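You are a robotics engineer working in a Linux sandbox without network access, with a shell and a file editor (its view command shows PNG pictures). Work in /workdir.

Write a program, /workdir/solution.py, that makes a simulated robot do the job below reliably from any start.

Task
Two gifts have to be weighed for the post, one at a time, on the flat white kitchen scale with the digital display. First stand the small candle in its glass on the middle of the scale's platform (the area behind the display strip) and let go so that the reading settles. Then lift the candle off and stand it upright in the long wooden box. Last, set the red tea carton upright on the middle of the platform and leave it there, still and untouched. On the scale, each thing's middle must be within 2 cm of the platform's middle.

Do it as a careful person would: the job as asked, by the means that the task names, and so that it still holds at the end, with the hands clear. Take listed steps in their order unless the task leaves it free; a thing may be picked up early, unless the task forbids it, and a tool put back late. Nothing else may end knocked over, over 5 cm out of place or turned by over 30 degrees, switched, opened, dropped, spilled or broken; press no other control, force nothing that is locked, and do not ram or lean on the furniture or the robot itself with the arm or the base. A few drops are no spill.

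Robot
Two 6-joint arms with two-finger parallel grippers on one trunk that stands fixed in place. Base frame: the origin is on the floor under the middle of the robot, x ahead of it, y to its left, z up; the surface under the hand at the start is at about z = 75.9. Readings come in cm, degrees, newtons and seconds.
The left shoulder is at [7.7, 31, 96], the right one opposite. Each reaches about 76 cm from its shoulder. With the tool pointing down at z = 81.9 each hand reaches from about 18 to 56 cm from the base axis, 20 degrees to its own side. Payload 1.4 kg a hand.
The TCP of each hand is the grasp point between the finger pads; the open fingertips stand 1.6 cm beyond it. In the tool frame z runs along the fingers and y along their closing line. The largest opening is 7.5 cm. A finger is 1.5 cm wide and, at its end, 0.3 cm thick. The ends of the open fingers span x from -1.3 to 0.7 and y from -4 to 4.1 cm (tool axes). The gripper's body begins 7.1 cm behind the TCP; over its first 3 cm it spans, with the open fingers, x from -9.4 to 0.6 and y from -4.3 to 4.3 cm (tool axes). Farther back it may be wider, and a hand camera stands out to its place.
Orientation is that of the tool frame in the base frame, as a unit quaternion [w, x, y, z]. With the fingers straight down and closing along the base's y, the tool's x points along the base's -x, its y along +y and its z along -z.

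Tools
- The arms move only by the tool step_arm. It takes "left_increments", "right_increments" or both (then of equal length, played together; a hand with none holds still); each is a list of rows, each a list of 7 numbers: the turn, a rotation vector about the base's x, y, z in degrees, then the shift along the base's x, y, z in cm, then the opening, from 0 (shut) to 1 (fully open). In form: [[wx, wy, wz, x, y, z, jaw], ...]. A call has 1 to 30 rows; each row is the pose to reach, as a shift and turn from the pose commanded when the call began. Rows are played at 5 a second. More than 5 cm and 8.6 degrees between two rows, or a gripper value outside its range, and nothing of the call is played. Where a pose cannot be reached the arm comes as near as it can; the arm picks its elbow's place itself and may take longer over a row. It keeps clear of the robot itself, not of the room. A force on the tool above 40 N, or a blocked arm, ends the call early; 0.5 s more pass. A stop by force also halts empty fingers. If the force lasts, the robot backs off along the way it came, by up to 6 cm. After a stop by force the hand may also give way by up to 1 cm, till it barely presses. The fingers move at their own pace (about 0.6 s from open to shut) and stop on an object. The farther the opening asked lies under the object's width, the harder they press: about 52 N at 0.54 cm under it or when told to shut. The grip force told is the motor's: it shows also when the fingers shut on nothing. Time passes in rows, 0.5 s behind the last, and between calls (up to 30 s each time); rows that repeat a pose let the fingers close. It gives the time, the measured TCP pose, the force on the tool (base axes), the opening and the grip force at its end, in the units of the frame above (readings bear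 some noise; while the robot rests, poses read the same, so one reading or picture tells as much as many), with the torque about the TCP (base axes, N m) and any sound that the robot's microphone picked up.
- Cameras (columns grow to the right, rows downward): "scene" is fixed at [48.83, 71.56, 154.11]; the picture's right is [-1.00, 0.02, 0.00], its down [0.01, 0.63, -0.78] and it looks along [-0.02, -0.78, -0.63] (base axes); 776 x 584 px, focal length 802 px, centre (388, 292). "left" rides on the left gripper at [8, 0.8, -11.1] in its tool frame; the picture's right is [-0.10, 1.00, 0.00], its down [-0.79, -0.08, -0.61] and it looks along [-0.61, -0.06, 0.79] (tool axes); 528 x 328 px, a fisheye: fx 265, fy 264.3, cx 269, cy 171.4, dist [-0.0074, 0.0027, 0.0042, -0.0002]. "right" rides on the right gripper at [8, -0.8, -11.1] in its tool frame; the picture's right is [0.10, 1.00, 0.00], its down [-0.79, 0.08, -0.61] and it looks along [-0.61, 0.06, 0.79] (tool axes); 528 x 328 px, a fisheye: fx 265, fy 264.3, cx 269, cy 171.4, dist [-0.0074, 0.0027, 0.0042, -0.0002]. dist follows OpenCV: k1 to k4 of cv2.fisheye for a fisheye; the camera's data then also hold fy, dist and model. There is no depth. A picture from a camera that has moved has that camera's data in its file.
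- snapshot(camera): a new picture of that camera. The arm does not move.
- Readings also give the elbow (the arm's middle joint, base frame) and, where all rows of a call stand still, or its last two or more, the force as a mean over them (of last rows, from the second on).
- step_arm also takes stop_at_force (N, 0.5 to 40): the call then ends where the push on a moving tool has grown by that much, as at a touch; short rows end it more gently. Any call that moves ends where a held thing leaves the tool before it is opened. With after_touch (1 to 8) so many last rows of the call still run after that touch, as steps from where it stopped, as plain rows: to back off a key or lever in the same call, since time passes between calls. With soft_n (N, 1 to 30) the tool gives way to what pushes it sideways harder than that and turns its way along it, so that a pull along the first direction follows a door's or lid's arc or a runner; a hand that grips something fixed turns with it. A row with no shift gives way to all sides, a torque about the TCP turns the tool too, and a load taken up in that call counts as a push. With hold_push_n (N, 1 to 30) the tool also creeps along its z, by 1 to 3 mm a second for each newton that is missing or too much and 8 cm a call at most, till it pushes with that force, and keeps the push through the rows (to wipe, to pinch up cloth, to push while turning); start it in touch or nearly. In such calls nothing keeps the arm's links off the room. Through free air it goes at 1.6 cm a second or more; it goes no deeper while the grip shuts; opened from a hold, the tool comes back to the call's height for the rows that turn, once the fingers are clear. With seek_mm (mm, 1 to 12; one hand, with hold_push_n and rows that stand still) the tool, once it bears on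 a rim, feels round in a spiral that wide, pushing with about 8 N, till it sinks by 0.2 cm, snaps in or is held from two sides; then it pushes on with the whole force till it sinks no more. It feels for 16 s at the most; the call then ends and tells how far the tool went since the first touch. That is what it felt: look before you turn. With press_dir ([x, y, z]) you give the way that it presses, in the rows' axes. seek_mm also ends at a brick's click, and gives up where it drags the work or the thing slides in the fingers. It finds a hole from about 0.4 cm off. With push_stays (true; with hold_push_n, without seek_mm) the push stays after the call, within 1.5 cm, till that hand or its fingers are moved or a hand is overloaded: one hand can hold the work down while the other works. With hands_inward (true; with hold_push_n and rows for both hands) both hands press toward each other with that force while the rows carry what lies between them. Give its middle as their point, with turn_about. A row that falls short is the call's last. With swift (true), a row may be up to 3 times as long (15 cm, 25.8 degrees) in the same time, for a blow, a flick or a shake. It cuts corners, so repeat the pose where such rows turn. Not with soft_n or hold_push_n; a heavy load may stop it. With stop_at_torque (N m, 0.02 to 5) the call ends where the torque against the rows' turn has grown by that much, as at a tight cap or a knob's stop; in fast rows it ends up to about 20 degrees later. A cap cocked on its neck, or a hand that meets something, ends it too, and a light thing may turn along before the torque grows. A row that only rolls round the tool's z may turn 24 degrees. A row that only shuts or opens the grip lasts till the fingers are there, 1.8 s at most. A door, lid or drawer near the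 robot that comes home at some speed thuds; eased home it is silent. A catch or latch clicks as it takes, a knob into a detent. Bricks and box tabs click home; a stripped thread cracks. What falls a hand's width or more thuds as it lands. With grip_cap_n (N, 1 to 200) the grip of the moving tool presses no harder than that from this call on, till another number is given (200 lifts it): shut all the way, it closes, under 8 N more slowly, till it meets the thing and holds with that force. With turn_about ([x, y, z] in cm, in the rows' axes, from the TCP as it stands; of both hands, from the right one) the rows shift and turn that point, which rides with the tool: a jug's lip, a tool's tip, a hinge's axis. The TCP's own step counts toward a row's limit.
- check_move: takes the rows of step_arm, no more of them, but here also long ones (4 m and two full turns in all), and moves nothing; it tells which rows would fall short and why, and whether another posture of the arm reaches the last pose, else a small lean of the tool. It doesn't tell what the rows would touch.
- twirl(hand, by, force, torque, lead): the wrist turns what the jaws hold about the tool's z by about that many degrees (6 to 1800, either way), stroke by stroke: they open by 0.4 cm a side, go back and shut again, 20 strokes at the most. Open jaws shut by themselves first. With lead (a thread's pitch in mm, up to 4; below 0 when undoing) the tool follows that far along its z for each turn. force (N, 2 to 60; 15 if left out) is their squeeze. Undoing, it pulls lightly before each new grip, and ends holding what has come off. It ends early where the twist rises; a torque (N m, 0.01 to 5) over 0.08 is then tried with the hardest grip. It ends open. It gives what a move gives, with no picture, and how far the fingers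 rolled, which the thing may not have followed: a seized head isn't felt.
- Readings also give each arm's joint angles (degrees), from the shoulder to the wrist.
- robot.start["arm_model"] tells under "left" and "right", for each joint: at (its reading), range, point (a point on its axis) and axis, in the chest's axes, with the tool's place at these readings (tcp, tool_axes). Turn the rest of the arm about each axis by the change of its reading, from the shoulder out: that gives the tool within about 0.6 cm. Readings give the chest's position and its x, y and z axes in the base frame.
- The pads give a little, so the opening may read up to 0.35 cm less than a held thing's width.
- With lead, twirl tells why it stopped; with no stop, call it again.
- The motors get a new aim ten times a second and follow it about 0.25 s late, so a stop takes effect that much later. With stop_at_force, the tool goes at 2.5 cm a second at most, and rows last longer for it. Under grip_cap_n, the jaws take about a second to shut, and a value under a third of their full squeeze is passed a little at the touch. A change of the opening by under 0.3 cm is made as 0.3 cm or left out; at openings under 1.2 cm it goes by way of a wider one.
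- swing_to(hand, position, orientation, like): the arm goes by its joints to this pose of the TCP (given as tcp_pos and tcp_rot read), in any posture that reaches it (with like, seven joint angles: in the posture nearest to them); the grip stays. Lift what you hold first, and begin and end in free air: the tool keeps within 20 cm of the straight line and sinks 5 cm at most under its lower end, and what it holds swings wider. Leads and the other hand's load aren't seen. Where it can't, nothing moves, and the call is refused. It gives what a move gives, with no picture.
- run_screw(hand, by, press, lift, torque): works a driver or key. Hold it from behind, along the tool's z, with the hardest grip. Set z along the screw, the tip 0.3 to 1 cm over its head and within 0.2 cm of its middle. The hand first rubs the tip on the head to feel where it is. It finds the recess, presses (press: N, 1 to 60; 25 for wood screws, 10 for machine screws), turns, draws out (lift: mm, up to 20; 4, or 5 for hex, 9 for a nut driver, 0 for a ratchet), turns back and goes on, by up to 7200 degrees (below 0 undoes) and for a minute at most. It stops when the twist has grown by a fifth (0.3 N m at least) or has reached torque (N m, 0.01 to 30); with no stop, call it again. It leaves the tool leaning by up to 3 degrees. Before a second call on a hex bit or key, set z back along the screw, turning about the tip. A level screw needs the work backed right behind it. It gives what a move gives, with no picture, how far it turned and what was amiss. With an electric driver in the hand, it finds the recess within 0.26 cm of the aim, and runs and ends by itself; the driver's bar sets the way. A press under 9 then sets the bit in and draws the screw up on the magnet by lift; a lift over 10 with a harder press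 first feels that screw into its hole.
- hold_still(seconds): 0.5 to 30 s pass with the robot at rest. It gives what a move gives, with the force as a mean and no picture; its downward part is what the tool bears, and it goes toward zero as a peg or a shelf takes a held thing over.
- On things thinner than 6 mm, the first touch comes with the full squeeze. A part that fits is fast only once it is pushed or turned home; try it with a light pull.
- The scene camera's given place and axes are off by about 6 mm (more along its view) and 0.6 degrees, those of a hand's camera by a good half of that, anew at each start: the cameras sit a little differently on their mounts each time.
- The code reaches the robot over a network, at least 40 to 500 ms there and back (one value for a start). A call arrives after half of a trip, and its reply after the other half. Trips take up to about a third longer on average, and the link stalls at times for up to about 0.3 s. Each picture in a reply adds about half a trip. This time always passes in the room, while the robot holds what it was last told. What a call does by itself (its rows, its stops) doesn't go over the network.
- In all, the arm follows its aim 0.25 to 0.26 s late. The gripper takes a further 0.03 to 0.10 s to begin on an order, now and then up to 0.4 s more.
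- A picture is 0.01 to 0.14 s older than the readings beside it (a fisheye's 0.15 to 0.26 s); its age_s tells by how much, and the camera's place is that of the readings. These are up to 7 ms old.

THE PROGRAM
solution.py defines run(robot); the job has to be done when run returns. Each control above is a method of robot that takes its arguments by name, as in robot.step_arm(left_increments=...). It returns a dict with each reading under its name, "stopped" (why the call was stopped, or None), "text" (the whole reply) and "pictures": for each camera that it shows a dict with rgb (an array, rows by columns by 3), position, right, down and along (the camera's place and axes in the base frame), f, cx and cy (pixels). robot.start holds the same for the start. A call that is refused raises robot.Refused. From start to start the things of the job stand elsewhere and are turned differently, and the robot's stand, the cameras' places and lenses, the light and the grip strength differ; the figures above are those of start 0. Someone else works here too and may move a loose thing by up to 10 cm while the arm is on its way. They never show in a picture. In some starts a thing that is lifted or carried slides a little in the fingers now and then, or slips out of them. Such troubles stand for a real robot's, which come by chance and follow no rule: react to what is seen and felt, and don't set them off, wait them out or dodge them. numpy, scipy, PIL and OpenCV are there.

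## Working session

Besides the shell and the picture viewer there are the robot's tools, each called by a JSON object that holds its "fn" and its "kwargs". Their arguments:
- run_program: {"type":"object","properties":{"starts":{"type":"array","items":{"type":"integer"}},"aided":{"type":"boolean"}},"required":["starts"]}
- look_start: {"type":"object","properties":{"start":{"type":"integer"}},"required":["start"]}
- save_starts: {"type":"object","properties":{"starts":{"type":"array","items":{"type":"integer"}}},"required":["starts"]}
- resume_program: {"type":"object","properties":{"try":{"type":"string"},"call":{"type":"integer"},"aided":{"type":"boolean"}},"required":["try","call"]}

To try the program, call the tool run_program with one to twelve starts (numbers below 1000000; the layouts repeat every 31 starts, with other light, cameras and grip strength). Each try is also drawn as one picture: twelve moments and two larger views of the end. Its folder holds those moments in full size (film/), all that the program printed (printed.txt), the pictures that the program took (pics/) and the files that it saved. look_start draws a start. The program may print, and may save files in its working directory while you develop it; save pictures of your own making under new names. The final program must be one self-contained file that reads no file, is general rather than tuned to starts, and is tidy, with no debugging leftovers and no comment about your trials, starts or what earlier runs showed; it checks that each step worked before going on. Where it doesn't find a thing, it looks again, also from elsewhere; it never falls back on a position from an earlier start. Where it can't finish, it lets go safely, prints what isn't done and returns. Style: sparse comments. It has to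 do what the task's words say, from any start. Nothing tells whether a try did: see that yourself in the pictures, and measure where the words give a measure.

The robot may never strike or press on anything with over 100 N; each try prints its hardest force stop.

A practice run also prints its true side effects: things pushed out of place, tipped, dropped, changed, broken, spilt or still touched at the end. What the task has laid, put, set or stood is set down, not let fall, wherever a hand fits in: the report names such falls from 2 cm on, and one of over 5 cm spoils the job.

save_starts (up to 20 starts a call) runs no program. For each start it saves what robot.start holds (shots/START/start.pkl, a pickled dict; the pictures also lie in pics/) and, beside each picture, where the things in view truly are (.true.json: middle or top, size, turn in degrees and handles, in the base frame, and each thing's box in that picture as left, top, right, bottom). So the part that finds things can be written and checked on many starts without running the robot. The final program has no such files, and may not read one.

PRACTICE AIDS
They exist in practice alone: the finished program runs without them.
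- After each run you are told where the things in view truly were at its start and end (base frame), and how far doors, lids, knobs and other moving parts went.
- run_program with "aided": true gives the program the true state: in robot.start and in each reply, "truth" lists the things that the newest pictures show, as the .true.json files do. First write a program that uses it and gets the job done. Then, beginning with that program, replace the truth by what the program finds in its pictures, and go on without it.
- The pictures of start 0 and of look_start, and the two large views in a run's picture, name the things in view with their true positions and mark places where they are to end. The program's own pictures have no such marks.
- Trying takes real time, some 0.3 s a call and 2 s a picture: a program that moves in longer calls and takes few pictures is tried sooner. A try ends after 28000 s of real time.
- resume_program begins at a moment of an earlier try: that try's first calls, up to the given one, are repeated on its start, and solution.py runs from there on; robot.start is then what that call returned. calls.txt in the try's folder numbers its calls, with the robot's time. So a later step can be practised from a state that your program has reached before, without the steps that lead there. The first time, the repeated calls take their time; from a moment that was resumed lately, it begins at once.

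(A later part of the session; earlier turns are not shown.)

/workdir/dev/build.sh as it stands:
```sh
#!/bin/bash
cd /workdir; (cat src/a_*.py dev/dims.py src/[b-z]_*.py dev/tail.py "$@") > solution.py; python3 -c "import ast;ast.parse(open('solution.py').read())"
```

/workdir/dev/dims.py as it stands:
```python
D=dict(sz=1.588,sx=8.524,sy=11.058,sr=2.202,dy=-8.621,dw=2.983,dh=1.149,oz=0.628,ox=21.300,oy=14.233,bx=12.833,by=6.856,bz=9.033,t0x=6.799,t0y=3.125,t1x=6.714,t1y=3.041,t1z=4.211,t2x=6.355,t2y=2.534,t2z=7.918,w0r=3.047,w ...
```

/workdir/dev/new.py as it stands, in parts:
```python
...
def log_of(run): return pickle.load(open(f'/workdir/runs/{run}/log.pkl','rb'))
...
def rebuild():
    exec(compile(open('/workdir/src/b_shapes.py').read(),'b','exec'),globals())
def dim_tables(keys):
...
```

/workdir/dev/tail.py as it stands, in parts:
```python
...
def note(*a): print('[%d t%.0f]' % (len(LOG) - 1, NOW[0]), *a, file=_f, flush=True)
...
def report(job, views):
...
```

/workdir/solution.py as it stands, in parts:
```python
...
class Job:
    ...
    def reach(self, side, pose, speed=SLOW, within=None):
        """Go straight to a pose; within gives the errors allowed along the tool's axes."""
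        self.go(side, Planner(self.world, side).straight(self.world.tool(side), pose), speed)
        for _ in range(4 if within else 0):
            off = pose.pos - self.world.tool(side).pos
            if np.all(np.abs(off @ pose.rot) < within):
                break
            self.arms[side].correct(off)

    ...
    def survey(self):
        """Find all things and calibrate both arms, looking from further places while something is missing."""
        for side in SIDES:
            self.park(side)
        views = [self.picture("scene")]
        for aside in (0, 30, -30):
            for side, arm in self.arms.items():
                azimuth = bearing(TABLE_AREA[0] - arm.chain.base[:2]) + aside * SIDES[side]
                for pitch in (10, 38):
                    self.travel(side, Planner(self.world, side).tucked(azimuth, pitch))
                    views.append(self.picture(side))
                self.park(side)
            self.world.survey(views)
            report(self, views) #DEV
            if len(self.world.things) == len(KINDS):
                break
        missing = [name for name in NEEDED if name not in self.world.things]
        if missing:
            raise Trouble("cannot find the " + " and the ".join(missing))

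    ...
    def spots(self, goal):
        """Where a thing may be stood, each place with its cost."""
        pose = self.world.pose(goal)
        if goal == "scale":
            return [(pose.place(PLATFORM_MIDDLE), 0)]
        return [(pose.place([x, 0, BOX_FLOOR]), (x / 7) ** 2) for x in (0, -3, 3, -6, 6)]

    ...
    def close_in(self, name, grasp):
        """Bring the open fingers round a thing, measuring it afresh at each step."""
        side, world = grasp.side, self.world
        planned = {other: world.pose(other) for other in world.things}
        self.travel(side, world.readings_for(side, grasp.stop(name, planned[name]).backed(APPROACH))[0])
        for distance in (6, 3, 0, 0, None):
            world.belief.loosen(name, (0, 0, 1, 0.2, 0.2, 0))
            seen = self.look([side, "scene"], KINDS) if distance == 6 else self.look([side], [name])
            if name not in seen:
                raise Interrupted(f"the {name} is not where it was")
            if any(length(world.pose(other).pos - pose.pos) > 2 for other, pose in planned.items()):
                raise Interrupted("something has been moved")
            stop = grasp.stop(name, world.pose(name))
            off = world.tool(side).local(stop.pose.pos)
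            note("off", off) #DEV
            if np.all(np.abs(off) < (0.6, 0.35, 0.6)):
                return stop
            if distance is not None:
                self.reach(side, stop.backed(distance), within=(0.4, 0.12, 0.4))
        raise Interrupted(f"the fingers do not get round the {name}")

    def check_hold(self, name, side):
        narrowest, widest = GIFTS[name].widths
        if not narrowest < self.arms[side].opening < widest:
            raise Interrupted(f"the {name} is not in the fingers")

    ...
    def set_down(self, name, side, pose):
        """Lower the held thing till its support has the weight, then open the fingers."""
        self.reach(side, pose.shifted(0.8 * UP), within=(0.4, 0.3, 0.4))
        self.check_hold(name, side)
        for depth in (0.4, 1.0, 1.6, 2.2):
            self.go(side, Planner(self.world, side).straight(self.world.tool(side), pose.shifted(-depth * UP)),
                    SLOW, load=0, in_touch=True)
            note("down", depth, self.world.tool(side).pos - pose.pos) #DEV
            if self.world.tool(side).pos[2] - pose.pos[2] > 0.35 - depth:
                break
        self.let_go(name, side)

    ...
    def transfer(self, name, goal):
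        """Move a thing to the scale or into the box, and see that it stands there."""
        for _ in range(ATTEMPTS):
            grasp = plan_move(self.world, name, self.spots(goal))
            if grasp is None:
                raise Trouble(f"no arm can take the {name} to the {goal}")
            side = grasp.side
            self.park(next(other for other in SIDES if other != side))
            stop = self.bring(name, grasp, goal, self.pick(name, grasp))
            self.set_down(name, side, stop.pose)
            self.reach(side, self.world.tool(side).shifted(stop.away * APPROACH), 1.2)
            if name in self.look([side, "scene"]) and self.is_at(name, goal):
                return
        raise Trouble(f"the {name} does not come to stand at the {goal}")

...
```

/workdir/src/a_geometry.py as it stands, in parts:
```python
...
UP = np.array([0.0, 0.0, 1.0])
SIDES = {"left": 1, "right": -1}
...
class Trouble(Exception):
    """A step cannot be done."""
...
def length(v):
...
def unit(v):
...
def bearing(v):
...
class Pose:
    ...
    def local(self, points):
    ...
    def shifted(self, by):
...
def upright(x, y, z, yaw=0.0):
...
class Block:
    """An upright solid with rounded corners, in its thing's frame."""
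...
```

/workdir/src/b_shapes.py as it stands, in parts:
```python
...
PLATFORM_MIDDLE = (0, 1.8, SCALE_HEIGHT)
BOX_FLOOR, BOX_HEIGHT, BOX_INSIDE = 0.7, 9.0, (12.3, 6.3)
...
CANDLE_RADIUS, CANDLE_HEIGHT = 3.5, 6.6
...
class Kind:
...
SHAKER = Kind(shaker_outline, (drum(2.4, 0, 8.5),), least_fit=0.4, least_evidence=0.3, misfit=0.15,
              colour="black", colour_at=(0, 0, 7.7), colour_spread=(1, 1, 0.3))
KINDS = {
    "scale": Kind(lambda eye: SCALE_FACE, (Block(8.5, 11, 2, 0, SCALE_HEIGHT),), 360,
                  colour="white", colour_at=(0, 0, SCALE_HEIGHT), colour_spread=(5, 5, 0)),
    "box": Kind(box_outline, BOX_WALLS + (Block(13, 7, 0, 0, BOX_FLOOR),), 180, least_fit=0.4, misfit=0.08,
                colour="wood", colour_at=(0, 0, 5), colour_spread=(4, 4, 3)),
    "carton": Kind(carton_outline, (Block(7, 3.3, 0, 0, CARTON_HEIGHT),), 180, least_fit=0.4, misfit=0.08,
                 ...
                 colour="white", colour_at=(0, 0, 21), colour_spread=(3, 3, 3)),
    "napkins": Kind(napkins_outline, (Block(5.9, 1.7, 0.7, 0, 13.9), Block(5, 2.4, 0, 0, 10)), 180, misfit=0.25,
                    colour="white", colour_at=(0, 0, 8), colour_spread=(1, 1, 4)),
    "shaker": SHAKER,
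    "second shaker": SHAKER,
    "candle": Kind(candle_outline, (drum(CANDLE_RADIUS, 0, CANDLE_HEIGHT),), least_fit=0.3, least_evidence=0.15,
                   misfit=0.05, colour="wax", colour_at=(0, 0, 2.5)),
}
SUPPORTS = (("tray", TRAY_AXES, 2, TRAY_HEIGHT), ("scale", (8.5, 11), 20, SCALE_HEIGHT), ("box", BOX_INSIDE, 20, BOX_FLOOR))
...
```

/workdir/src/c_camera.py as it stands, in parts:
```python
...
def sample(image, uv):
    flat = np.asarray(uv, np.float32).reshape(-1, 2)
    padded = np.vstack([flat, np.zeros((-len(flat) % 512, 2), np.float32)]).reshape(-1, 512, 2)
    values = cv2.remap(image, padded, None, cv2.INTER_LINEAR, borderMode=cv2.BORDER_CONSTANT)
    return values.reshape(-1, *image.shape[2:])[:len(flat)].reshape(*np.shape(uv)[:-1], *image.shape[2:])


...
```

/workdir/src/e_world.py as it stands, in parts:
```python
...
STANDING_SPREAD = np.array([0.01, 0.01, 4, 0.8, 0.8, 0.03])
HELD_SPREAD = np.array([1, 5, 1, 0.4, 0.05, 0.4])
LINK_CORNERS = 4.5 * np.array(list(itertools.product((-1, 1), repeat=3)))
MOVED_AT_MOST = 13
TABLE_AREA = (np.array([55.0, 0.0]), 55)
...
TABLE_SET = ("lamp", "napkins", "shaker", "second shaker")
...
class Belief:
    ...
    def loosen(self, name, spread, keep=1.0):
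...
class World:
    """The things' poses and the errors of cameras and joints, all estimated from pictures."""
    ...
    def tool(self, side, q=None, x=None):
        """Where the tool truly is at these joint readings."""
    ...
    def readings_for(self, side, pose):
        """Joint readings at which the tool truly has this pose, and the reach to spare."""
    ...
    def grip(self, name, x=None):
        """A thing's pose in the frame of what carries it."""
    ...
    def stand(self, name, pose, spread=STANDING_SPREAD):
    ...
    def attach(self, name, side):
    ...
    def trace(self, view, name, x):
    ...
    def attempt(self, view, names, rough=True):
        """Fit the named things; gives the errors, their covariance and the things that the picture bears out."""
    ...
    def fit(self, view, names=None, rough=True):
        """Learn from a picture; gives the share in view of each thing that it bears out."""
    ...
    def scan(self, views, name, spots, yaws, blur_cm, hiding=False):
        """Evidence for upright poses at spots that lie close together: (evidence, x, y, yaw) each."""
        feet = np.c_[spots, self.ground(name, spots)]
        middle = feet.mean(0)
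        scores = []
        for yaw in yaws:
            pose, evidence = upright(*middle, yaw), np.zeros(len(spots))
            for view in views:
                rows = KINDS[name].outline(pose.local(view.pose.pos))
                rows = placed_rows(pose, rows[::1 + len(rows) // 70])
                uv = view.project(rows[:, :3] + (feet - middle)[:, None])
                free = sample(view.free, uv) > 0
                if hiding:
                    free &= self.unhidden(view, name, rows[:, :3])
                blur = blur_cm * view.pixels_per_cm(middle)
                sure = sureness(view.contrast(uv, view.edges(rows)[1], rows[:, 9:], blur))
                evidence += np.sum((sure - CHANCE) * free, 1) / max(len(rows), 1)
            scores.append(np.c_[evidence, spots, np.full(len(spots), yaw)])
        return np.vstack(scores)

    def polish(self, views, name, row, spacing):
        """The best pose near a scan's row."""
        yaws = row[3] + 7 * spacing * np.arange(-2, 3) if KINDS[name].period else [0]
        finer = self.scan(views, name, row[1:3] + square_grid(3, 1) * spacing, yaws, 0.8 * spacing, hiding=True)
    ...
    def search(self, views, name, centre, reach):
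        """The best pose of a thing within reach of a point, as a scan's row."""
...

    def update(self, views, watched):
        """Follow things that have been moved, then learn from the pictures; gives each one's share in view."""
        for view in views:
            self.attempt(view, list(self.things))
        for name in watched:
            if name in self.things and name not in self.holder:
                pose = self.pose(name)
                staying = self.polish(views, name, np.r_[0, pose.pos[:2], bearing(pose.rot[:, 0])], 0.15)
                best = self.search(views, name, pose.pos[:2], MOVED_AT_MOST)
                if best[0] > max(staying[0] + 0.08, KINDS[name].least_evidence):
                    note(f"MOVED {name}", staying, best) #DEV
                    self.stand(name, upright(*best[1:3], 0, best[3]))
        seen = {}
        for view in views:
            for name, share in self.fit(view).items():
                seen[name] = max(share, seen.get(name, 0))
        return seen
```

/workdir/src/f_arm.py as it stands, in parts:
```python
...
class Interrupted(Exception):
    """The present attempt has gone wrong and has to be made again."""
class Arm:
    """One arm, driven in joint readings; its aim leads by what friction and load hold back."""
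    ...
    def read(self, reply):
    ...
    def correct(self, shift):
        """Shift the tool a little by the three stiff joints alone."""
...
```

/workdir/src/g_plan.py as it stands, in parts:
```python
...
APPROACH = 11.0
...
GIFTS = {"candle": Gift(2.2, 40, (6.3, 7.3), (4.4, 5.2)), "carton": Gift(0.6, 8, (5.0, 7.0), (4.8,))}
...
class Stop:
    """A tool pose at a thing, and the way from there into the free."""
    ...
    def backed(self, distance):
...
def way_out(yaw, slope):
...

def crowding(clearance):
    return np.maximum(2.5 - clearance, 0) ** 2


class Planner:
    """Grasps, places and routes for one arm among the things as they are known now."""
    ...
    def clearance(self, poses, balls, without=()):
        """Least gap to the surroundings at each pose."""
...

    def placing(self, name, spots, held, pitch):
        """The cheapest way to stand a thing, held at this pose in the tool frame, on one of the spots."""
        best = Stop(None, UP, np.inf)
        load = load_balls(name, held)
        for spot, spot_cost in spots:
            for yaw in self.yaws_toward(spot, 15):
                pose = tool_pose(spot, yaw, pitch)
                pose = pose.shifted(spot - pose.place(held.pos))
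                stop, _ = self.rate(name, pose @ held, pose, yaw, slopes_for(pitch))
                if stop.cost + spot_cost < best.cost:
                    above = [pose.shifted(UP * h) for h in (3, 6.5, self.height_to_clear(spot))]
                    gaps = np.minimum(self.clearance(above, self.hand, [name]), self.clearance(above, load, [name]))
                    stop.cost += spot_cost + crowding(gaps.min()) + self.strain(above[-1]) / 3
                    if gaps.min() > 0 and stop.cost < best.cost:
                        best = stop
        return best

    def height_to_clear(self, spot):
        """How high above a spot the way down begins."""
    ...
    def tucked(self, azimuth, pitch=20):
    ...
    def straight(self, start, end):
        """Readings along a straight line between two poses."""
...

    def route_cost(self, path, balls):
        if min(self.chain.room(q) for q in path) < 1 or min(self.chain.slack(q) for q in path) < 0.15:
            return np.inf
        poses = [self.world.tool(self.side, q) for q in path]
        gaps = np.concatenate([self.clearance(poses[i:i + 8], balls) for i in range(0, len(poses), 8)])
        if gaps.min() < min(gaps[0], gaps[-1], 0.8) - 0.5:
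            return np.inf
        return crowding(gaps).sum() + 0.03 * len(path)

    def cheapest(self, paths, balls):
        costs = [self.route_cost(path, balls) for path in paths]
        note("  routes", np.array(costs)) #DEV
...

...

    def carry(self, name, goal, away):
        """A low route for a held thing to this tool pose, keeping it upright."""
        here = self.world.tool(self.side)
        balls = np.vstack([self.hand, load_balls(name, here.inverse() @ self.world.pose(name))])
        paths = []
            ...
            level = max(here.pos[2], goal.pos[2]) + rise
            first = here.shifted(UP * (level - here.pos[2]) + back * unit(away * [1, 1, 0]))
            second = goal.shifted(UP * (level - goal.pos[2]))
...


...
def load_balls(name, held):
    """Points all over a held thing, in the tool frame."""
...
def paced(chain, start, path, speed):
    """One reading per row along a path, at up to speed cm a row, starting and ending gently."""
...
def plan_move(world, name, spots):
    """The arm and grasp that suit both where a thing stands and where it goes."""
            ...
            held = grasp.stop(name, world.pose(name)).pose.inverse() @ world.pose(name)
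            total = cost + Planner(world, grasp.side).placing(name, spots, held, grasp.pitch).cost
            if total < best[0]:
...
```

View /workdir/runs/006_start1/film.png

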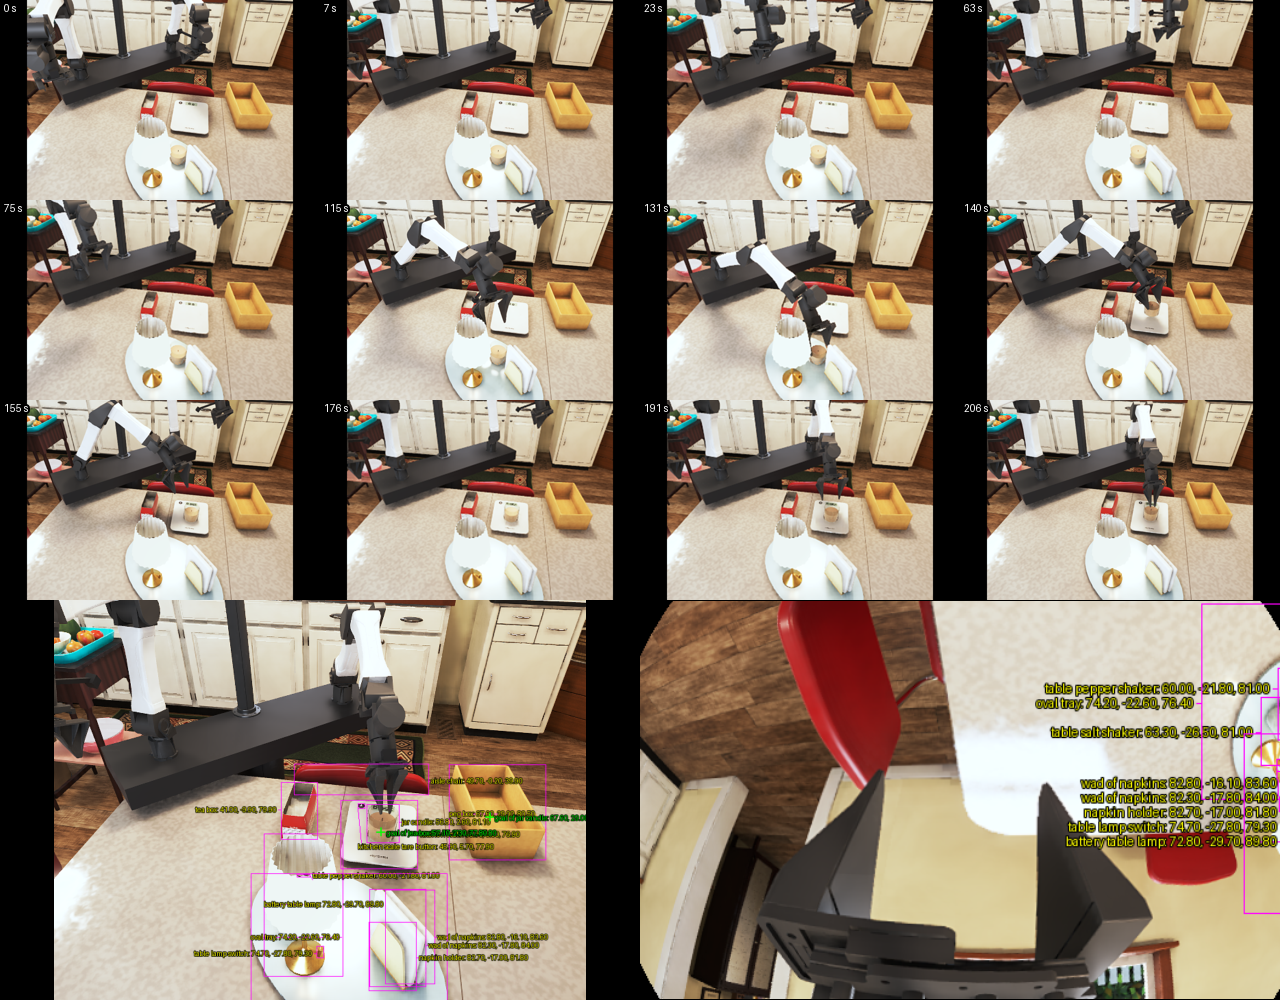

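```bash
cd /workdir; cat > /tmp/a.py <<'E'
exec(open('/workdir/dev/new.py').read())
L=log_of('006_start1')
for i in (32,33,34,36,39,40,41,42,58,59,60,61):
    k,r=L[i]; s='right' if i<45 else 'left'
    print(i,k,{a:r.get(s+a) for a in ('_tcp_pos','_grip_width','_grasp_force','_contact_force')},[x for x in r.keys() if not x.startswith(('left_','right_','chest'))], list(r['pictures']))
    for t in r.get('truth',[]):
        if t['name']=='jar candle': print('   ',t)
ims=[cv2.imread(f'runs/006_start1/v{n}.jpg') for n in (18,19,20,28)]
cv2.imwrite('/tmp/v/a.png',np.vstack([np.hstack(ims[:2]),np.hstack(ims[2:])]))
E
python3 /tmp/a.py; ls runs/006_start1/pics | tail; ls runs/006_start1/film
```

```text
32 snapshot {'_tcp_pos': None, '_grip_width': None, '_grasp_force': None, '_contact_force': None} ['stopped', 'text', 'taken', 'truth', 'pictures', 'kw'] ['right']
    {'name': 'jar candle', 'centre': [71.2, -16.8, 80.1], 'size': [7.0, 7.0, 6.6], 'yaw': 135.0, 'tilt': 0, 'foot_top_z': [76.8, 83.4]}
33 step_arm {'_tcp_pos': [71.49, -17.23, 82.67], '_grip_width': 6.77, '_grasp_force': 40.1, '_contact_force': [-7.7, -1.1, 1.6]} ['stopped', 'text', 'time_s', "right joints allow a turn about the tool's z of", 'truth', 'pictures', 'kw'] []
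    {'name': 'jar candle', 'centre': [71.2, -16.7, 80.1], 'size': [7.0, 7.0, 6.6], 'yaw': 135.0, 'tilt': 0, 'foot_top_z': [76.8, 83.4]}
34 step_arm {'_tcp_pos': [70.71, -17.18, 84.0], '_grip_width': 6.77, '_grasp_force': 40.5, '_contact_force': [3.4, 0.1, -5.1]} ['stopped', 'text', 'time_s', "right joints allow a turn about the tool's z of", 'truth', 'pictures', 'kw'] []
    {'name': 'jar candle', 'centre': [70.4, -16.9, 81.2], 'size': [7.0, 7.0, 6.6], 'yaw': 135.0, 'tilt': 1, 'foot_top_z': [77.8, 84.7]}
36 step_arm {'_tcp_pos': [57.65, 2.3, 87.09], '_grip_width': 6.77, '_grasp_force': 40.6, '_contact_force': [-0.6, -1.6, -0.3]} ['stopped', 'text', 'time_s', "right joints allow a turn about the tool's z of", 'truth', 'pictures', 'kw'] []
    {'name': 'jar candle', 'centre': [57.5, 2.3, 84.5], 'size': [7.0, 7.0, 6.6], 'yaw': 148.0, 'tilt': 0, 'foot_top_z': [81.2, 87.9]}
39 step_arm {'_tcp_pos': [57.7, 2.11, 84.17], '_grip_width': 6.77, '_grasp_force': 39.8, '_contact_force': [-7.0, -5.9, -0.6]} ['stopped', 'text', 'time_s', "right joints allow a turn about the tool's z of", 'truth', 'pictures', 'kw'] []
    {'name': 'jar candle', 'centre': [57.5, 2.1, 81.6], 'size': [7.0, 7.0, 6.6], 'yaw': 148.0, 'tilt': 0, 'foot_top_z': [78.3, 84.9]}
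40 step_arm {'_tcp_pos': [57.77, 2.06, 83.57], '_grip_width': 6.77, '_grasp_force': 39.8, '_contact_force': [-6.8, -3.0, 1.7]} ['stopped', 'text', 'time_s', "right joints allow a turn about the tool's z of", 'truth', 'pictures', 'kw'] []
    {'name': 'jar candle', 'centre': [57.5, 2.2, 81.1], 'size': [7.0, 7.0, 6.6], 'yaw': 149.0, 'tilt': 0, 'foot_top_z': [77.8, 84.4]}
41 step_arm {'_tcp_pos': [57.69, 2.17, 83.63], '_grip_width': 7.49, '_grasp_force': 0.1, '_contact_force': [0.3, 0.3, 0.1]} ['stopped', 'text', 'time_s', "right joints allow a turn about the tool's z of", 'truth', 'pictures', 'kw'] []
    {'name': 'jar candle', 'centre': [57.5, 2.2, 81.1], 'size': [7.0, 7.0, 6.6], 'yaw': 149.0, 'tilt': 0, 'foot_top_z': [77.8, 84.4]}
42 step_arm {'_tcp_pos': [48.84, 2.09, 90.68], '_grip_width': 7.49, '_grasp_force': 0.0, '_contact_force': [3.8, 2.9, -1.0]} ['stopped', 'text', 'time_s', "right joints allow a turn about the tool's z of", 'truth', 'pictures', 'kw'] []
    {'name': 'jar candle', 'centre': [57.5, 2.2, 81.1], 'size': [7.0, 7.0, 6.6], 'yaw': 149.0, 'tilt': 0, 'foot_top_z': [77.8, 84.4]}
58 step_arm {'_tcp_pos': [57.59, 1.83, 83.49], '_grip_width': 7.49, '_grasp_force': 0.1, '_contact_force': [-4.4, 3.1, 0.1]} ['stopped', 'text', 'time_s', "left joints allow a turn about the tool's z of", 'truth', 'pictures', 'kw'] []
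    {'name': 'jar candle', 'centre': [57.5, 2.2, 81.1], 'size': [7.0, 7.0, 6.6], 'yaw': 149.0, 'tilt': 0, 'foot_top_z': [77.8, 84.4]}
59 snapshot {'_tcp_pos': None, '_grip_width': None, '_grasp_force': None, '_contact_force': None} ['stopped', 'text', 'taken', 'truth', 'pictures', 'kw'] ['left']
    {'name': 'jar candle', 'centre': [57.5, 2.2, 81.1], 'size': [7.0, 7.0, 6.6], 'yaw': 149.0, 'tilt': 0, 'foot_top_z': [77.8, 84.4]}
60 step_arm {'_tcp_pos': [57.62, 1.82, 83.49], '_grip_width': 6.9, '_grasp_force': 42.1, '_contact_force': [-5.8, 3.3, 0.0]} ['stopped', 'text', 'time_s', "left joints allow a turn about the tool's z of", 'truth', 'pictures', 'kw'] []
    {'name': 'jar candle', 'centre': [57.5, 2.2, 81.1], 'size': [7.0, 7.0, 6.6], 'yaw': 149.0, 'tilt': 0, 'foot_top_z': [77.8, 84.4]}
61 step_arm {'_tcp_pos': [57.62, 2.0, 86.89], '_grip_width': 1.72, '_grasp_force': 0.0, '_contact_force': [1.7, -1.8, 1.2]} ['stopped', 'text', 'time_s', "left joints allow a turn about the tool's z of", 'stopped in row 6 (left hand)', 'truth', 'pictures', 'kw'] []
    {'name': 'jar candle', 'centre': [56.8, 2.6, 81.1], 'size': [7.0, 7.0, 6.6], 'yaw': 147.0, 'tilt': 0, 'foot_top_z': [77.8, 84.4]}
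062_left.json
062_left.png
063_scene.json
063_scene.png
069_left.json
069_left.png
072_left.json
072_left.png
074_left.json
074_left.png
00_0s.png
01_7s.png
02_23s.png
03_63s.png
04_75s.png
05_115s.png
06_131s.png
07_140s.png
08_155s.png
09_176s.png
10_191s.png
11_206s.png
```

```bash
cd /workdir; python3 - <<'E'
import re
def sub(f,a,b):
    s=open(f).read(); assert s.count(a)==1,(f,a,s.count(a)); open(f,'w').write(s.replace(a,b))
sub('src/c_camera.py','np.zeros((-len(flat) % 512, 2), np.float32)','np.zeros((512 - len(flat) % 512, 2), np.float32)')
sub('src/e_world.py','''        for view in views:
            self.attempt(view, list(self.things))
        for name in watched:
            if name in self.things and name not in self.holder:
                pose = self.pose(name)
                staying = self.polish(views, name, np.r_[0, pose.pos[:2], bearing(pose.rot[:, 0])], 0.15)
                best = self.search(views, name, pose.pos[:2], MOVED_AT_MOST)
                if best[0] > max(staying[0] + 0.08, KINDS[name].least_evidence):
                    note(f"MOVED {name}", staying, best) #DEV
                    self.stand(name, upright(*best[1:3], 0, best[3]))
        seen = {}
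        for view in views:
            for name, share in self.fit(view).items():
                seen[name] = max(share, seen.get(name, 0))
        return seen
''','''        confirmed = {name for view in views for name in self.attempt(view, list(self.things))[2]}
        for name in list(self.things):
            if name not in self.holder and (name in watched or name not in confirmed and self.in_view(views, name)):
                self.follow(views, name)
        seen = {}
        for view in views:
            for name, share in self.fit(view).items():
                seen[name] = max(share, seen.get(name, 0))
        return seen
''')
sub('src/e_world.py','''    def update(self, views, watched):
''','''    def in_view(self, views, name):
        return max(self.trace(view, name, self.belief.mean).share for view in views) > 0.5

    def follow(self, views, name):
        """Take a new place for a thing if the pictures speak more for it than for the old one."""
        pose = self.pose(name)
        staying = self.polish(views, name, np.r_[0, pose.pos[:2], bearing(pose.rot[:, 0])], 0.15)
        best = self.search(views, name, pose.pos[:2], MOVED_AT_MOST)
        if best[0] > max(staying[0] + 0.08, KINDS[name].least_evidence):
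            note(f"MOVED {name}", staying, best) #DEV
            self.stand(name, upright(*best[1:3], 0, best[3]))

    def update(self, views, watched):
''')
sub('src/b_shapes.py','''    "napkins": Kind(napkins_outline, (Block(5.9, 1.7, 0.7, 0, 13.9), Block(5, 2.4, 0, 0, 10)), 180, misfit=0.25,
                    colour="white", colour_at=(0, 0, 8), colour_spread=(1, 1, 4)),
    "shaker": SHAKER,
    "second shaker": SHAKER,
''','''    "shaker": SHAKER,
    "second shaker": SHAKER,
    "napkins": Kind(napkins_outline, (Block(5.9, 1.7, 0.7, 0, 13.9), Block(5, 2.4, 0, 0, 10)), 180, misfit=0.25,
                    colour="white", colour_at=(0, 0, 8), colour_spread=(1, 1, 4)),
''')
sub('src/g_plan.py','''    def placing(self, name, spots, held, pitch):
        """The cheapest way to stand a thing, held at this pose in the tool frame, on one of the spots."""
        best = Stop(None, UP, np.inf)
        load = load_balls(name, held)
''','''    def placing(self, name, spots, held):
        """The cheapest way to stand a thing, held at this pose in the tool frame, on one of the spots."""
        best = Stop(None, UP, np.inf)
        load = load_balls(name, held)
        pitch = bearing(-held.rot[[2, 0], 2])
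''')
sub('src/g_plan.py','placing(name, spots, held, grasp.pitch)','placing(name, spots, held)')
sub('src/g_plan.py','''    def carry(self, name, goal, away):
        """A low route for a held thing to this tool pose, keeping it upright."""
        here = self.world.tool(self.side)
''','''    def withdrawal(self):
        """A straight way into the free for the open hand, along the gap between its fingers."""
        here = self.world.tool(self.side)
        paths = [self.straight(here, here.shifted(way_out(heading(here), slope) * distance))
                 for slope in (10, 25, 40, 55, 70, 90) for distance in (APPROACH, APPROACH / 2)]
        return self.cheapest(paths, self.hand, lingering=15)

    def carry(self, name, goal):
        """A low route for a held thing to this tool pose, keeping it upright."""
        here = self.world.tool(self.side)
''')
sub('src/g_plan.py','back * unit(away * [1, 1, 0]))','back * way_out(heading(here), 0))')
sub('src/g_plan.py','''def crowding(''','''def heading(tool):
    return bearing(tool.rot[:, 1]) - 90


def crowding(''')
sub('src/g_plan.py','def route_cost(self, path, balls):','def route_cost(self, path, balls, lingering):')
sub('src/g_plan.py','return crowding(gaps).sum() + 0.03 * len(path)','return crowding(gaps).sum() + lingering * crowding(gaps[-1] - 2) + 0.03 * len(path)')
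sub('src/g_plan.py','''    def cheapest(self, paths, balls):
        costs = [self.route_cost(path, balls) for path in paths]''','''    def cheapest(self, paths, balls, lingering=0):
        costs = [self.route_cost(path, balls, lingering) for path in paths]''')
E
cat > src/h_job.py <<'E'
# ---------------------------------------------------------------- the job

STEPS = (("candle", "scale"), ("candle", "box"), ("carton", "scale"))
NEEDED = ("scale", "box", "carton", "candle")
PARK_AZIMUTH = 55
ATTEMPTS = 8
BRISK, CALM, GENTLE, SLOW = 3.5, 2.0, 1.2, 0.8
ON_MIDDLE = 1.2
SETTLING_S = 4


class Job:
    def __init__(self, robot):
        self.robot = robot
        self.arms = {side: Arm(robot, side) for side in SIDES}
        self.world = World(self.arms)
        self.taken_from = None
        self.left_to_do = list(STEPS)

    # ------------------------------------------------------------ moving

    def planner(self, side):
        return Planner(self.world, side)

    def go(self, side, path, speed, **options):
        arm = self.arms[side]
        arm.follow(paced(arm.chain, arm.q, path, speed), **options)

    def travel(self, side, goal):
        if np.abs(goal - self.arms[side].q).max() > 2:
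            self.go(side, self.planner(side).travel(goal), BRISK)

    def park(self, side):
        self.travel(side, self.planner(side).tucked(PARK_AZIMUTH * SIDES[side]))

    def reach(self, side, pose, within=None, **options):
        """Go straight to a pose; within gives the errors allowed along the tool's axes."""
        self.go(side, self.planner(side).straight(self.world.tool(side), pose), SLOW, **options)
        for _ in range(4 if within else 0):
            off = pose.pos - self.world.tool(side).pos
            if np.all(np.abs(off @ pose.rot) < within):
                break
            self.arms[side].correct(off)

    def withdraw(self, side):
        planner = self.planner(side)
        if planner.clearance([self.world.tool(side)], planner.hand)[0] < 3:
            self.go(side, planner.withdrawal(), GENTLE)

    # ------------------------------------------------------------ looking

    def picture(self, camera):
        return self.world.view(camera, self.robot.snapshot(camera=camera)["pictures"][camera])

    def look(self, cameras, watched=()):
        views = [self.picture(camera) for camera in cameras]
        seen = self.world.update(views, watched)
        report(self, views) #DEV
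        return seen

    def survey(self):
        """Find all things and calibrate both arms, looking from further places while something is missing."""
        for side in SIDES:
            self.park(side)
        needed = {name for step in self.left_to_do for name in step}
        views = [self.picture("scene")]
        for aside in (0, 30, -30):
            for side, arm in self.arms.items():
                azimuth = bearing(TABLE_AREA[0] - arm.chain.base[:2]) + aside * SIDES[side]
                for pitch in (10, 38):
                    self.travel(side, self.planner(side).tucked(azimuth, pitch))
                    views.append(self.picture(side))
                self.park(side)
            self.world.survey(views)
            report(self, views) #DEV
            if needed.union(TABLE_SET) <= set(self.world.things):
                break
        missing = sorted(needed - set(self.world.things))
        if missing:
            raise Trouble("cannot find the " + " and the ".join(missing))

    def locate(self, name, goal, side):
        """See where a thing stands now that the hand is off it."""
        self.world.belief.loosen(name, NUDGE_SPREAD)
        if name not in self.look([side, "scene"], (name, goal)):
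            self.survey()

    # ------------------------------------------------------------ picking up and setting down

    def spots(self, goal):
        """Where a thing may be stood, each place with its cost."""
        pose = self.world.pose(goal)
        if goal == "scale":
            return [(pose.place(PLATFORM_MIDDLE), 0)]
        return [(pose.place([x, 0, BOX_FLOOR]), (x / 7) ** 2) for x in (0, -3, 3, -6, 6)]

    def is_at(self, name, goal):
        place = self.world.pose(goal).local(self.world.pose(name).pos)[:2]
        if goal == "scale":
            return length(place - PLATFORM_MIDDLE[:2]) < ON_MIDDLE
        return bool(np.all(np.abs(place) < np.subtract(BOX_INSIDE, CANDLE_RADIUS - 1)))

    def close_in(self, name, grasp):
        """Bring the open fingers round a thing, measuring it afresh at each step."""
        side, world = grasp.side, self.world
        planned = {other: world.pose(other) for other in world.things}
        self.travel(side, world.readings_for(side, grasp.stop(name, planned[name]).backed(APPROACH))[0])
        for distance in (6, 3, 0, 0, None):
            world.belief.loosen(name, NUDGE_SPREAD)
            if name not in self.look([side, "scene"] if distance == 6 else [side], [name]):
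                raise Interrupted(f"the {name} is not where it was")
            if any(length(world.pose(other).pos - pose.pos) > 2 for other, pose in planned.items()):
                raise Interrupted("something has been moved")
            stop = grasp.stop(name, world.pose(name))
            off = world.tool(side).local(stop.pose.pos)
            note("off", off) #DEV
            if np.all(np.abs(off) < (0.6, 0.35, 0.6)):
                return stop
            if distance is not None:
                self.reach(side, stop.backed(distance), within=(0.4, 0.12, 0.4))
        raise Interrupted(f"the fingers do not get round the {name}")

    def holds(self, name, side):
        narrowest, widest = GIFTS[name].widths
        return narrowest < self.arms[side].opening < widest

    def check_hold(self, name, side):
        if not self.holds(name, side):
            raise Interrupted(f"the {name} is not in the fingers")

    def pick(self, name, grasp):
        side = grasp.side
        stop = self.close_in(name, grasp)
        self.arms[side].grip(0, GIFTS[name].squeeze)
        self.check_hold(name, side)
        self.taken_from = self.world.pose(name).pos
        self.world.attach(name, side)
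        self.reach(side, self.world.tool(side).shifted(1.5 * UP + stop.away), load=GIFTS[name].weight)
        self.check_hold(name, side)
        self.look([side])

    def hover(self, name, spots):
        """Carry the held thing over the best of the spots; gives that spot and the tool's turn there."""
        side = self.world.holder[name]
        planner, held = self.planner(side), self.world.grip(name)
        stop = planner.placing(name, spots, held)
        if stop.cost == np.inf:
            raise Trouble(f"there is no room to set the {name} down")
        spot = stop.pose.place(held.pos)
        self.go(side, planner.carry(name, stop.pose.shifted(UP * planner.height_to_clear(spot))), CALM)
        self.check_hold(name, side)
        return Pose(spot, stop.pose.rot)

    def bring(self, name, goal):
        """Carry the held thing over its place and measure both again from there."""
        side, world = self.world.holder[name], self.world
        before = world.pose(goal)
        target = self.hover(name, self.spots(goal))
        world.belief.loosen(name, HELD_SPREAD)
        if goal not in self.look([side, "scene"], [goal]):
            raise Interrupted(f"the {goal} is not where it was")
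        if length(world.pose(goal).pos - before.pos) > 1.5:
            raise Interrupted(f"the {goal} has been moved")
        return Pose(world.pose(goal).place(before.local(target.pos)), target.rot)

    def set_down(self, name, target):
        """Lower the held thing till its support has the weight, then open the fingers."""
        side = self.world.holder[name]
        pose = target.shifted(-target.rot @ self.world.grip(name).pos)
        self.reach(side, pose.shifted(0.8 * UP), within=(0.4, 0.3, 0.4))
        self.check_hold(name, side)
        for depth in (0.4, 1.0, 1.6, 2.2):
            self.reach(side, pose.shifted(-depth * UP), load=0, in_touch=True)
            note("down", depth, self.world.tool(side).pos - pose.pos) #DEV
            if self.world.tool(side).pos[2] - pose.pos[2] > 0.35 - depth:
                break
        self.let_go(name, side)

    def let_go(self, name, side):
        if name in self.world.holder:
            self.world.stand(name, self.world.pose(name))
        self.arms[side].load = 0
        if self.arms[side].jaw < 1:
            self.arms[side].grip(1)
        self.withdraw(side)

    def choose(self, name, goal):
        grasp = plan_move(self.world, name, self.spots(goal))
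        if grasp is None:
            raise Trouble(f"no arm can take the {name} to the {goal}")
        return grasp

    def transfer(self, name, goal):
        """Move a thing to the scale or into the box, and see that it stands there."""
        for _ in range(ATTEMPTS):
            side = self.world.holder.get(name)
            try:
                if side is None:
                    grasp = self.choose(name, goal)
                    side = grasp.side
                    self.park(next(other for other in SIDES if other != side))
                    self.pick(name, grasp)
                self.set_down(name, self.bring(name, goal))
                self.locate(name, goal, side)
                if self.is_at(name, goal):
                    return
            except Interrupted as reason:
                print(f"Trying again: {reason}")
                note(f"AGAIN {reason}") #DEV
                if not (name in self.world.holder and self.holds(name, side)):
                    self.let_go(name, side)
                    self.locate(name, goal, side)
        raise Trouble(f"the {name} does not come to stand at the {goal}")

    def do(self):
        self.survey()
        while self.left_to_do:
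            name, goal = self.left_to_do[0]
            self.transfer(name, goal)
            if goal == "scale":
                self.robot.hold_still(seconds=SETTLING_S)
            self.left_to_do.pop(0)
        for side in SIDES:
            self.park(side)


def run(robot):
    Job(robot).do()
E
python3 - <<'E'
def sub(f,a,b):
    s=open(f).read(); assert s.count(a)==1,(f,a,s.count(a)); open(f,'w').write(s.replace(a,b))
sub('/workdir/src/e_world.py','HELD_SPREAD = ','NUDGE_SPREAD = np.array([0, 0, 1, 0.2, 0.2, 0])\nHELD_SPREAD = ')
E
dev/build.sh
```

```text
(no output)
```

{"fn": "run_program", "kwargs": {"starts": [0,1,2,4], "aided": true}}

```text
start 0: the program ran to its end; ended at 219 s after 95 calls; force stops 0; side effects: none; picture: runs/007_start0/film.png
truly, at the start (base frame, cm): jar candle middle [73.3, 7.6, 80.1], turned -135.0 degrees; kitchen scale pan top [54.3, -6.5, 77.8], turned -45.0 degrees; peg box top [26.2, 8.8, 76.7], turned 95.0 degrees; tea box middle [66.5, -22.6, 79.9], turned -135.0 degrees; kitchen scale tare button middle [50.8, -17.7, 77.9], slid to -0.0 (shut 0.0, open 0.2); peg box middle [26.2, 8.8, 80.5], turned 95.0 degrees; kitchen scale middle [53.0, -7.8, 76.9], turned -45.0 degrees
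truly, at the end (base frame, cm): jar candle middle [26.3, 9.1, 80.0], turned 162.0 degrees; kitchen scale pan top [54.3, -6.5, 77.8], turned -45.0 degrees; tea box middle [54.5, -6.4, 81.7], turned -155.0 degrees
truly, parts that move: kitchen scale tare button slides from 0 (shut) to 2 (open) mm: -0 at the start, -0 to -0 on the way, -0 at the end; table lamp switch turns from 0 (shut) to 50 (open) degrees: 50 at the start, 50 to 50 on the way, 50 at the end
calls 96 cpu 82

start 1: the program ran to its end; ended at 257 s after 109 calls; force stops 0; side effects: none; picture: runs/007_start1/film.png
truly, at the start (base frame, cm): jar candle middle [71.2, -16.8, 80.1], turned 135.0 degrees; kitchen scale pan top [57.1, 2.3, 77.8], turned -135.0 degrees; peg box top [67.6, 29.0, 76.7], turned -37.0 degrees; tea box middle [41.0, -9.9, 79.9], turned 135.0 degrees; kitchen scale tare button middle [45.9, 5.7, 77.9], slid to -0.0 (shut 0.0, open 0.2); kitchen scale middle [55.9, 3.5, 76.9], turned -135.0 degrees; peg box middle [67.6, 29.0, 80.5], turned -37.0 degrees; table pepper shaker middle [60.0, -21.8, 81.0], turned 135.0 degrees; table salt shaker middle [63.3, -26.5, 81.0], turned 135.0 degrees
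truly, at the end (base frame, cm): jar candle middle [65.6, 31.4, 80.0], turned -146.0 degrees; kitchen scale pan top [57.1, 2.3, 77.8], turned -135.0 degrees; peg box top [67.6, 29.0, 76.7], turned -37.0 degrees; tea box middle [57.1, 2.2, 81.7], turned 152.0 degrees
truly, parts that move: kitchen scale tare button slides from 0 (shut) to 2 (open) mm: -0 at the start, -0 to -0 on the way, -0 at the end; table lamp switch turns from 0 (shut) to 50 (open) degrees: 50 at the start, 50 to 50 on the way, 50 at the end
Trying again: stopped in row 6 (left hand): the held thing left the tool; the commanded pose is now the measured one
calls 110 cpu 82

start 2: the program ran to its end; ended at 261 s after 96 calls; force stops 0; side effects: none; picture: runs/007_start2/film.png
truly, at the start (base frame, cm): jar candle middle [73.3, 7.6, 80.1], turned -135.0 degrees; kitchen scale pan top [54.3, -6.5, 77.8], turned -45.0 degrees; peg box top [31.1, 2.1, 76.7], turned -140.0 degrees; tea box middle [66.5, -22.6, 79.9], turned -135.0 degrees; kitchen scale tare button middle [50.8, -17.7, 77.9], slid to -0.0 (shut 0.0, open 0.2); kitchen scale middle [53.0, -7.8, 76.9], turned -45.0 degrees; peg box middle [31.1, 2.1, 80.5], turned -140.0 degrees
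truly, at the end (base frame, cm): jar candle middle [31.3, 2.0, 80.0], turned 113.0 degrees; kitchen scale pan top [54.3, -6.5, 77.8], turned -45.0 degrees; peg box top [31.1, 2.1, 76.7], turned -140.0 degrees; tea box middle [54.3, -6.4, 81.7], turned -153.0 degrees
truly, parts that move: kitchen scale tare button slides from 0 (shut) to 2 (open) mm: -0 at the start, -0 to -0 on the way, -0 at the end; table lamp switch turns from 0 (shut) to 50 (open) degrees: 50 at the start, 50 to 50 on the way, 50 at the end
calls 97 cpu 115

start 4: the program ran to its end; ended at 206 s after 84 calls; force stops 0; side effects: none; picture: runs/007_start4/film.png
truly, at the start (base frame, cm): jar candle middle [76.9, 11.1, 80.1], turned -135.0 degrees; kitchen scale pan top [57.8, -3.0, 77.8], turned -45.0 degrees; peg box top [31.2, 11.6, 76.7], turned -29.0 degrees; tea box middle [70.0, -19.1, 79.9], turned -135.0 degrees; peg box middle [31.2, 11.6, 80.5], turned -29.0 degrees; kitchen scale tare button middle [54.4, -14.2, 77.9], slid to -0.0 (shut 0.0, open 0.2); kitchen scale middle [56.6, -4.2, 76.9], turned -45.0 degrees; wad of napkins middle [76.2, 22.7, 83.6], turned -95.0 degrees; wad of napkins middle [77.9, 22.2, 84.0], turned -95.0 degrees; napkin holder middle [77.1, 22.6, 81.8], turned -95.0 degrees
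truly, at the end (base frame, cm): jar candle middle [31.2, 11.4, 80.0], turned -166.0 degrees; kitchen scale pan top [57.8, -3.0, 77.8], turned -45.0 degrees; tea box middle [58.5, -2.7, 81.7], turned -152.0 degrees
truly, parts that move: kitchen scale tare button slides from 0 (shut) to 2 (open) mm: -0 at the start, -0 to -0 on the way, -0 at the end; table lamp switch turns from 0 (shut) to 50 (open) degrees: 50 at the start, 50 to 50 on the way, 50 at the end
calls 85 cpu 74
```

```bash
cd /workdir; cat > dev/s.sh <<'E'
#!/bin/bash
# short digest of a try
grep -vE "routes|follow|^\S+ \S+ +view|find |     (scale|box|carton|candle) |^(left|right|chest)" /workdir/runs/$1/dev.txt | cut -c1-200
E
chmod +x dev/s.sh; for s in 0 1 2 4; do echo == $s; dev/s.sh 007_start$s; done
```

```text
== 0
[13 t28] plan candle (np.float64(6.788794410013726), Grasp(side='left', yaw=np.float64(4.2907304926689775), pitch=65, height=5.2, slope=25))
[16 t63] off [ 1.21  0.3  11.05]
[19 t68] off [0.23 0.22 6.  ]
[21 t71] off [-0.29  0.35  3.1 ]
[23 t74] off [0.14 0.04 0.04]
[33 t92] down 0.4 [-0.12 -0.03 -0.18]
[34 t93] down 1.0 [ 0.14 -0.19 -0.19]
[39 t104] plan candle (np.float64(0.8300781911304532), Grasp(side='right', yaw=np.float64(26.129559390055107), pitch=20, height=5.2, slope=70))
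[43 t128] off [-0.35 -0.19 10.21]
[45 t132] off [-0.33  0.04  6.05]
[49 t137] off [0.16 0.03 2.85]
[52 t140] off [ 0.07 -0.1  -0.12]
[61 t159] down 0.4 [0.18 0.28 0.38]
[65 t164] MOVED box [ 0.52 26.03  9.09 95.68] [ 0.6  26.1   9.09 95.8 ]
[65 t164] plan carton (np.float64(1.7816652476228876), Grasp(side='right', yaw=np.float64(45.78320880570583), pitch=40, height=4.8, slope=50))
[68 t171] off [ 0.42  0.37 10.96]
[73 t178] off [-0.3   0.12  5.92]
[76 t182] off [0.   0.18 3.1 ]
[80 t187] off [-0.13 -0.02 -0.41]
[88 t201] down 0.4 [ 0.19  0.12 -0.06]
[89 t202] down 1.0 [ 0.44  0.03 -0.12]
== 1
[13 t30] plan candle (np.float64(2.4002160365323357), Grasp(side='right', yaw=np.float64(-10.698088732569657), pitch=55, height=5.2, slope=65))
[16 t66] off [ 5.89 -0.58  9.82]
[21 t74] off [ 2.99 -0.22  5.14]
[23 t77] off [ 1.61 -0.14  2.58]
[25 t80] off [ 0.08 -0.06 -0.01]
[33 t96] down 0.4 [-0.06 -0.12 -0.08]
[34 t98] down 1.0 [ 0.28  0.17 -0.1 ]
[39 t111] plan candle (np.float64(4.114498031698983), Grasp(side='left', yaw=np.float64(-27.86126016701527), pitch=45, height=5.2, slope=45))
[43 t128] off [-0.5  -0.31 10.75]
[47 t134] off [-0.45  0.07  5.87]
[49 t138] off [ 0.05 -0.    2.99]
[51 t141] off [-0.07 -0.02 -0.08]
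[63 t166] down 0.4 [-0.03  0.02  0.08]
[67 t171] plan carton (np.float64(0.08724554845253978), Grasp(side='left', yaw=np.float64(315.0172536842048), pitch=30, height=4.8, slope=60))
[70 t178] off [-0.07 -0.59 11.33]
[73 t184] off [-0.22  0.17  5.61]
[75 t188] off [-0.16  0.05  3.07]
[77 t191] off [-0.04  0.02 -0.09]
[81 t200] STOPPED time_s: 199.8
stopped in row 6 (left hand): the held thing left the tool; the commanded pose is now the measured one
[81 t200] AGAIN stopped in row 6 (left hand): the held thing left the tool; the commanded pose is now the measured one
[85 t204] MOVED carton [  0.07  44.68  -6.28 136.75] [  0.6   40.41  -9.28 135.77]
[85 t204] plan carton (np.float64(0.0792581137582867), Grasp(side='left', yaw=np.float64(314.7940736258621), pitch=30, height=4.8, slope=60))
[88 t209] off [ 0.24 -0.46 10.76]
[91 t215] off [-0.13 -0.03  5.94]
[93 t218] off [-0.05  0.15  3.07]
[95 t222] off [ 0.2   0.07 -0.04]
[103 t238] down 0.4 [-0.08  0.04  0.02]
== 2
[13 t27] plan candle (np.float64(7.137409416573181), Grasp(side='left', yaw=np.float64(4.342648491744097), pitch=65, height=5.2, slope=40))
[16 t62] off [ 2.62 -0.37 10.48]
[19 t67] off [1.03 0.32 5.87]
[21 t70] off [ 0.69 -0.06  2.94]
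[23 t73] off [-0.09  0.12 -0.04]
[31 t89] down 0.4 [-0.12 -0.1  -0.17]
[32 t91] down 1.0 [ 0.01 -0.22 -0.21]
[49 t160] plan candle (np.float64(0.5304312862936119), Grasp(side='left', yaw=np.float64(-22.14653039369169), pitch=35, height=5.2, slope=55))
[52 t175] off [-0.69  0.04 10.43]
[55 t180] off [-0.16  0.14  5.86]
[57 t182] off [0.03 0.3  2.97]
[59 t185] off [-0.04 -0.03 -0.01]
[67 t202] down 0.4 [ 0.03 -0.07  0.17]
[71 t207] plan carton (np.float64(1.2610598379148867), Grasp(side='right', yaw=np.float64(44.74536815961345), pitch=40, height=4.8, slope=50))
[75 t218] off [-0.02 -0.02 10.64]
[77 t222] off [ 0.16 -0.07  6.26]
[80 t227] off [-0.2  -0.05  2.74]
[82 t230] off [ 0.01 -0.04 -0.09]
[90 t244] down 0.4 [-0.01 -0.12 -0.03]
== 4
[13 t28] plan candle (np.float64(10.780830622972168), Grasp(side='left', yaw=np.float64(-0.14427561038350767), pitch=70, height=5.2, slope=40))
[16 t64] off [ 3.96 -0.21 10.3 ]
[18 t68] off [2.08 0.3  5.48]
[20 t71] off [ 1.05 -0.1   2.81]
[22 t74] off [0.09 0.04 0.12]
[30 t91] down 0.4 [-0.17  0.06 -0.1 ]
[31 t92] down 1.0 [ 0.19 -0.27 -0.09]
[36 t104] plan candle (np.float64(0.016863393680544334), Grasp(side='right', yaw=np.float64(27.469671705092622), pitch=30, height=4.4, slope=60))
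[40 t119] off [ 0.13 -0.01 11.16]
[42 t123] off [-0.09  0.04  6.  ]
[44 t126] off [0.28 0.08 3.01]
[46 t128] off [-0.07  0.12 -0.06]
[54 t147] down 0.4 [-0.07 -0.33  0.11]
[58 t151] MOVED box [  0.59  30.35  11.53 150.69] [  0.69  30.35  11.45 150.  ]
[58 t151] plan carton (np.float64(3.1066184226654), Grasp(side='right', yaw=np.float64(44.991070634967905), pitch=50, height=4.8, slope=40))
[61 t159] off [ 0.38 -0.22 10.94]
[65 t166] off [-0.37  0.15  5.99]
[67 t168] off [0.06 0.02 3.08]
[69 t171] off [-0.06 -0.06  0.08]
[77 t186] down 0.4 [-0.02  0.13 -0.14]
[78 t188] down 1.0 [ 0.48 -0.03 -0.22]
```

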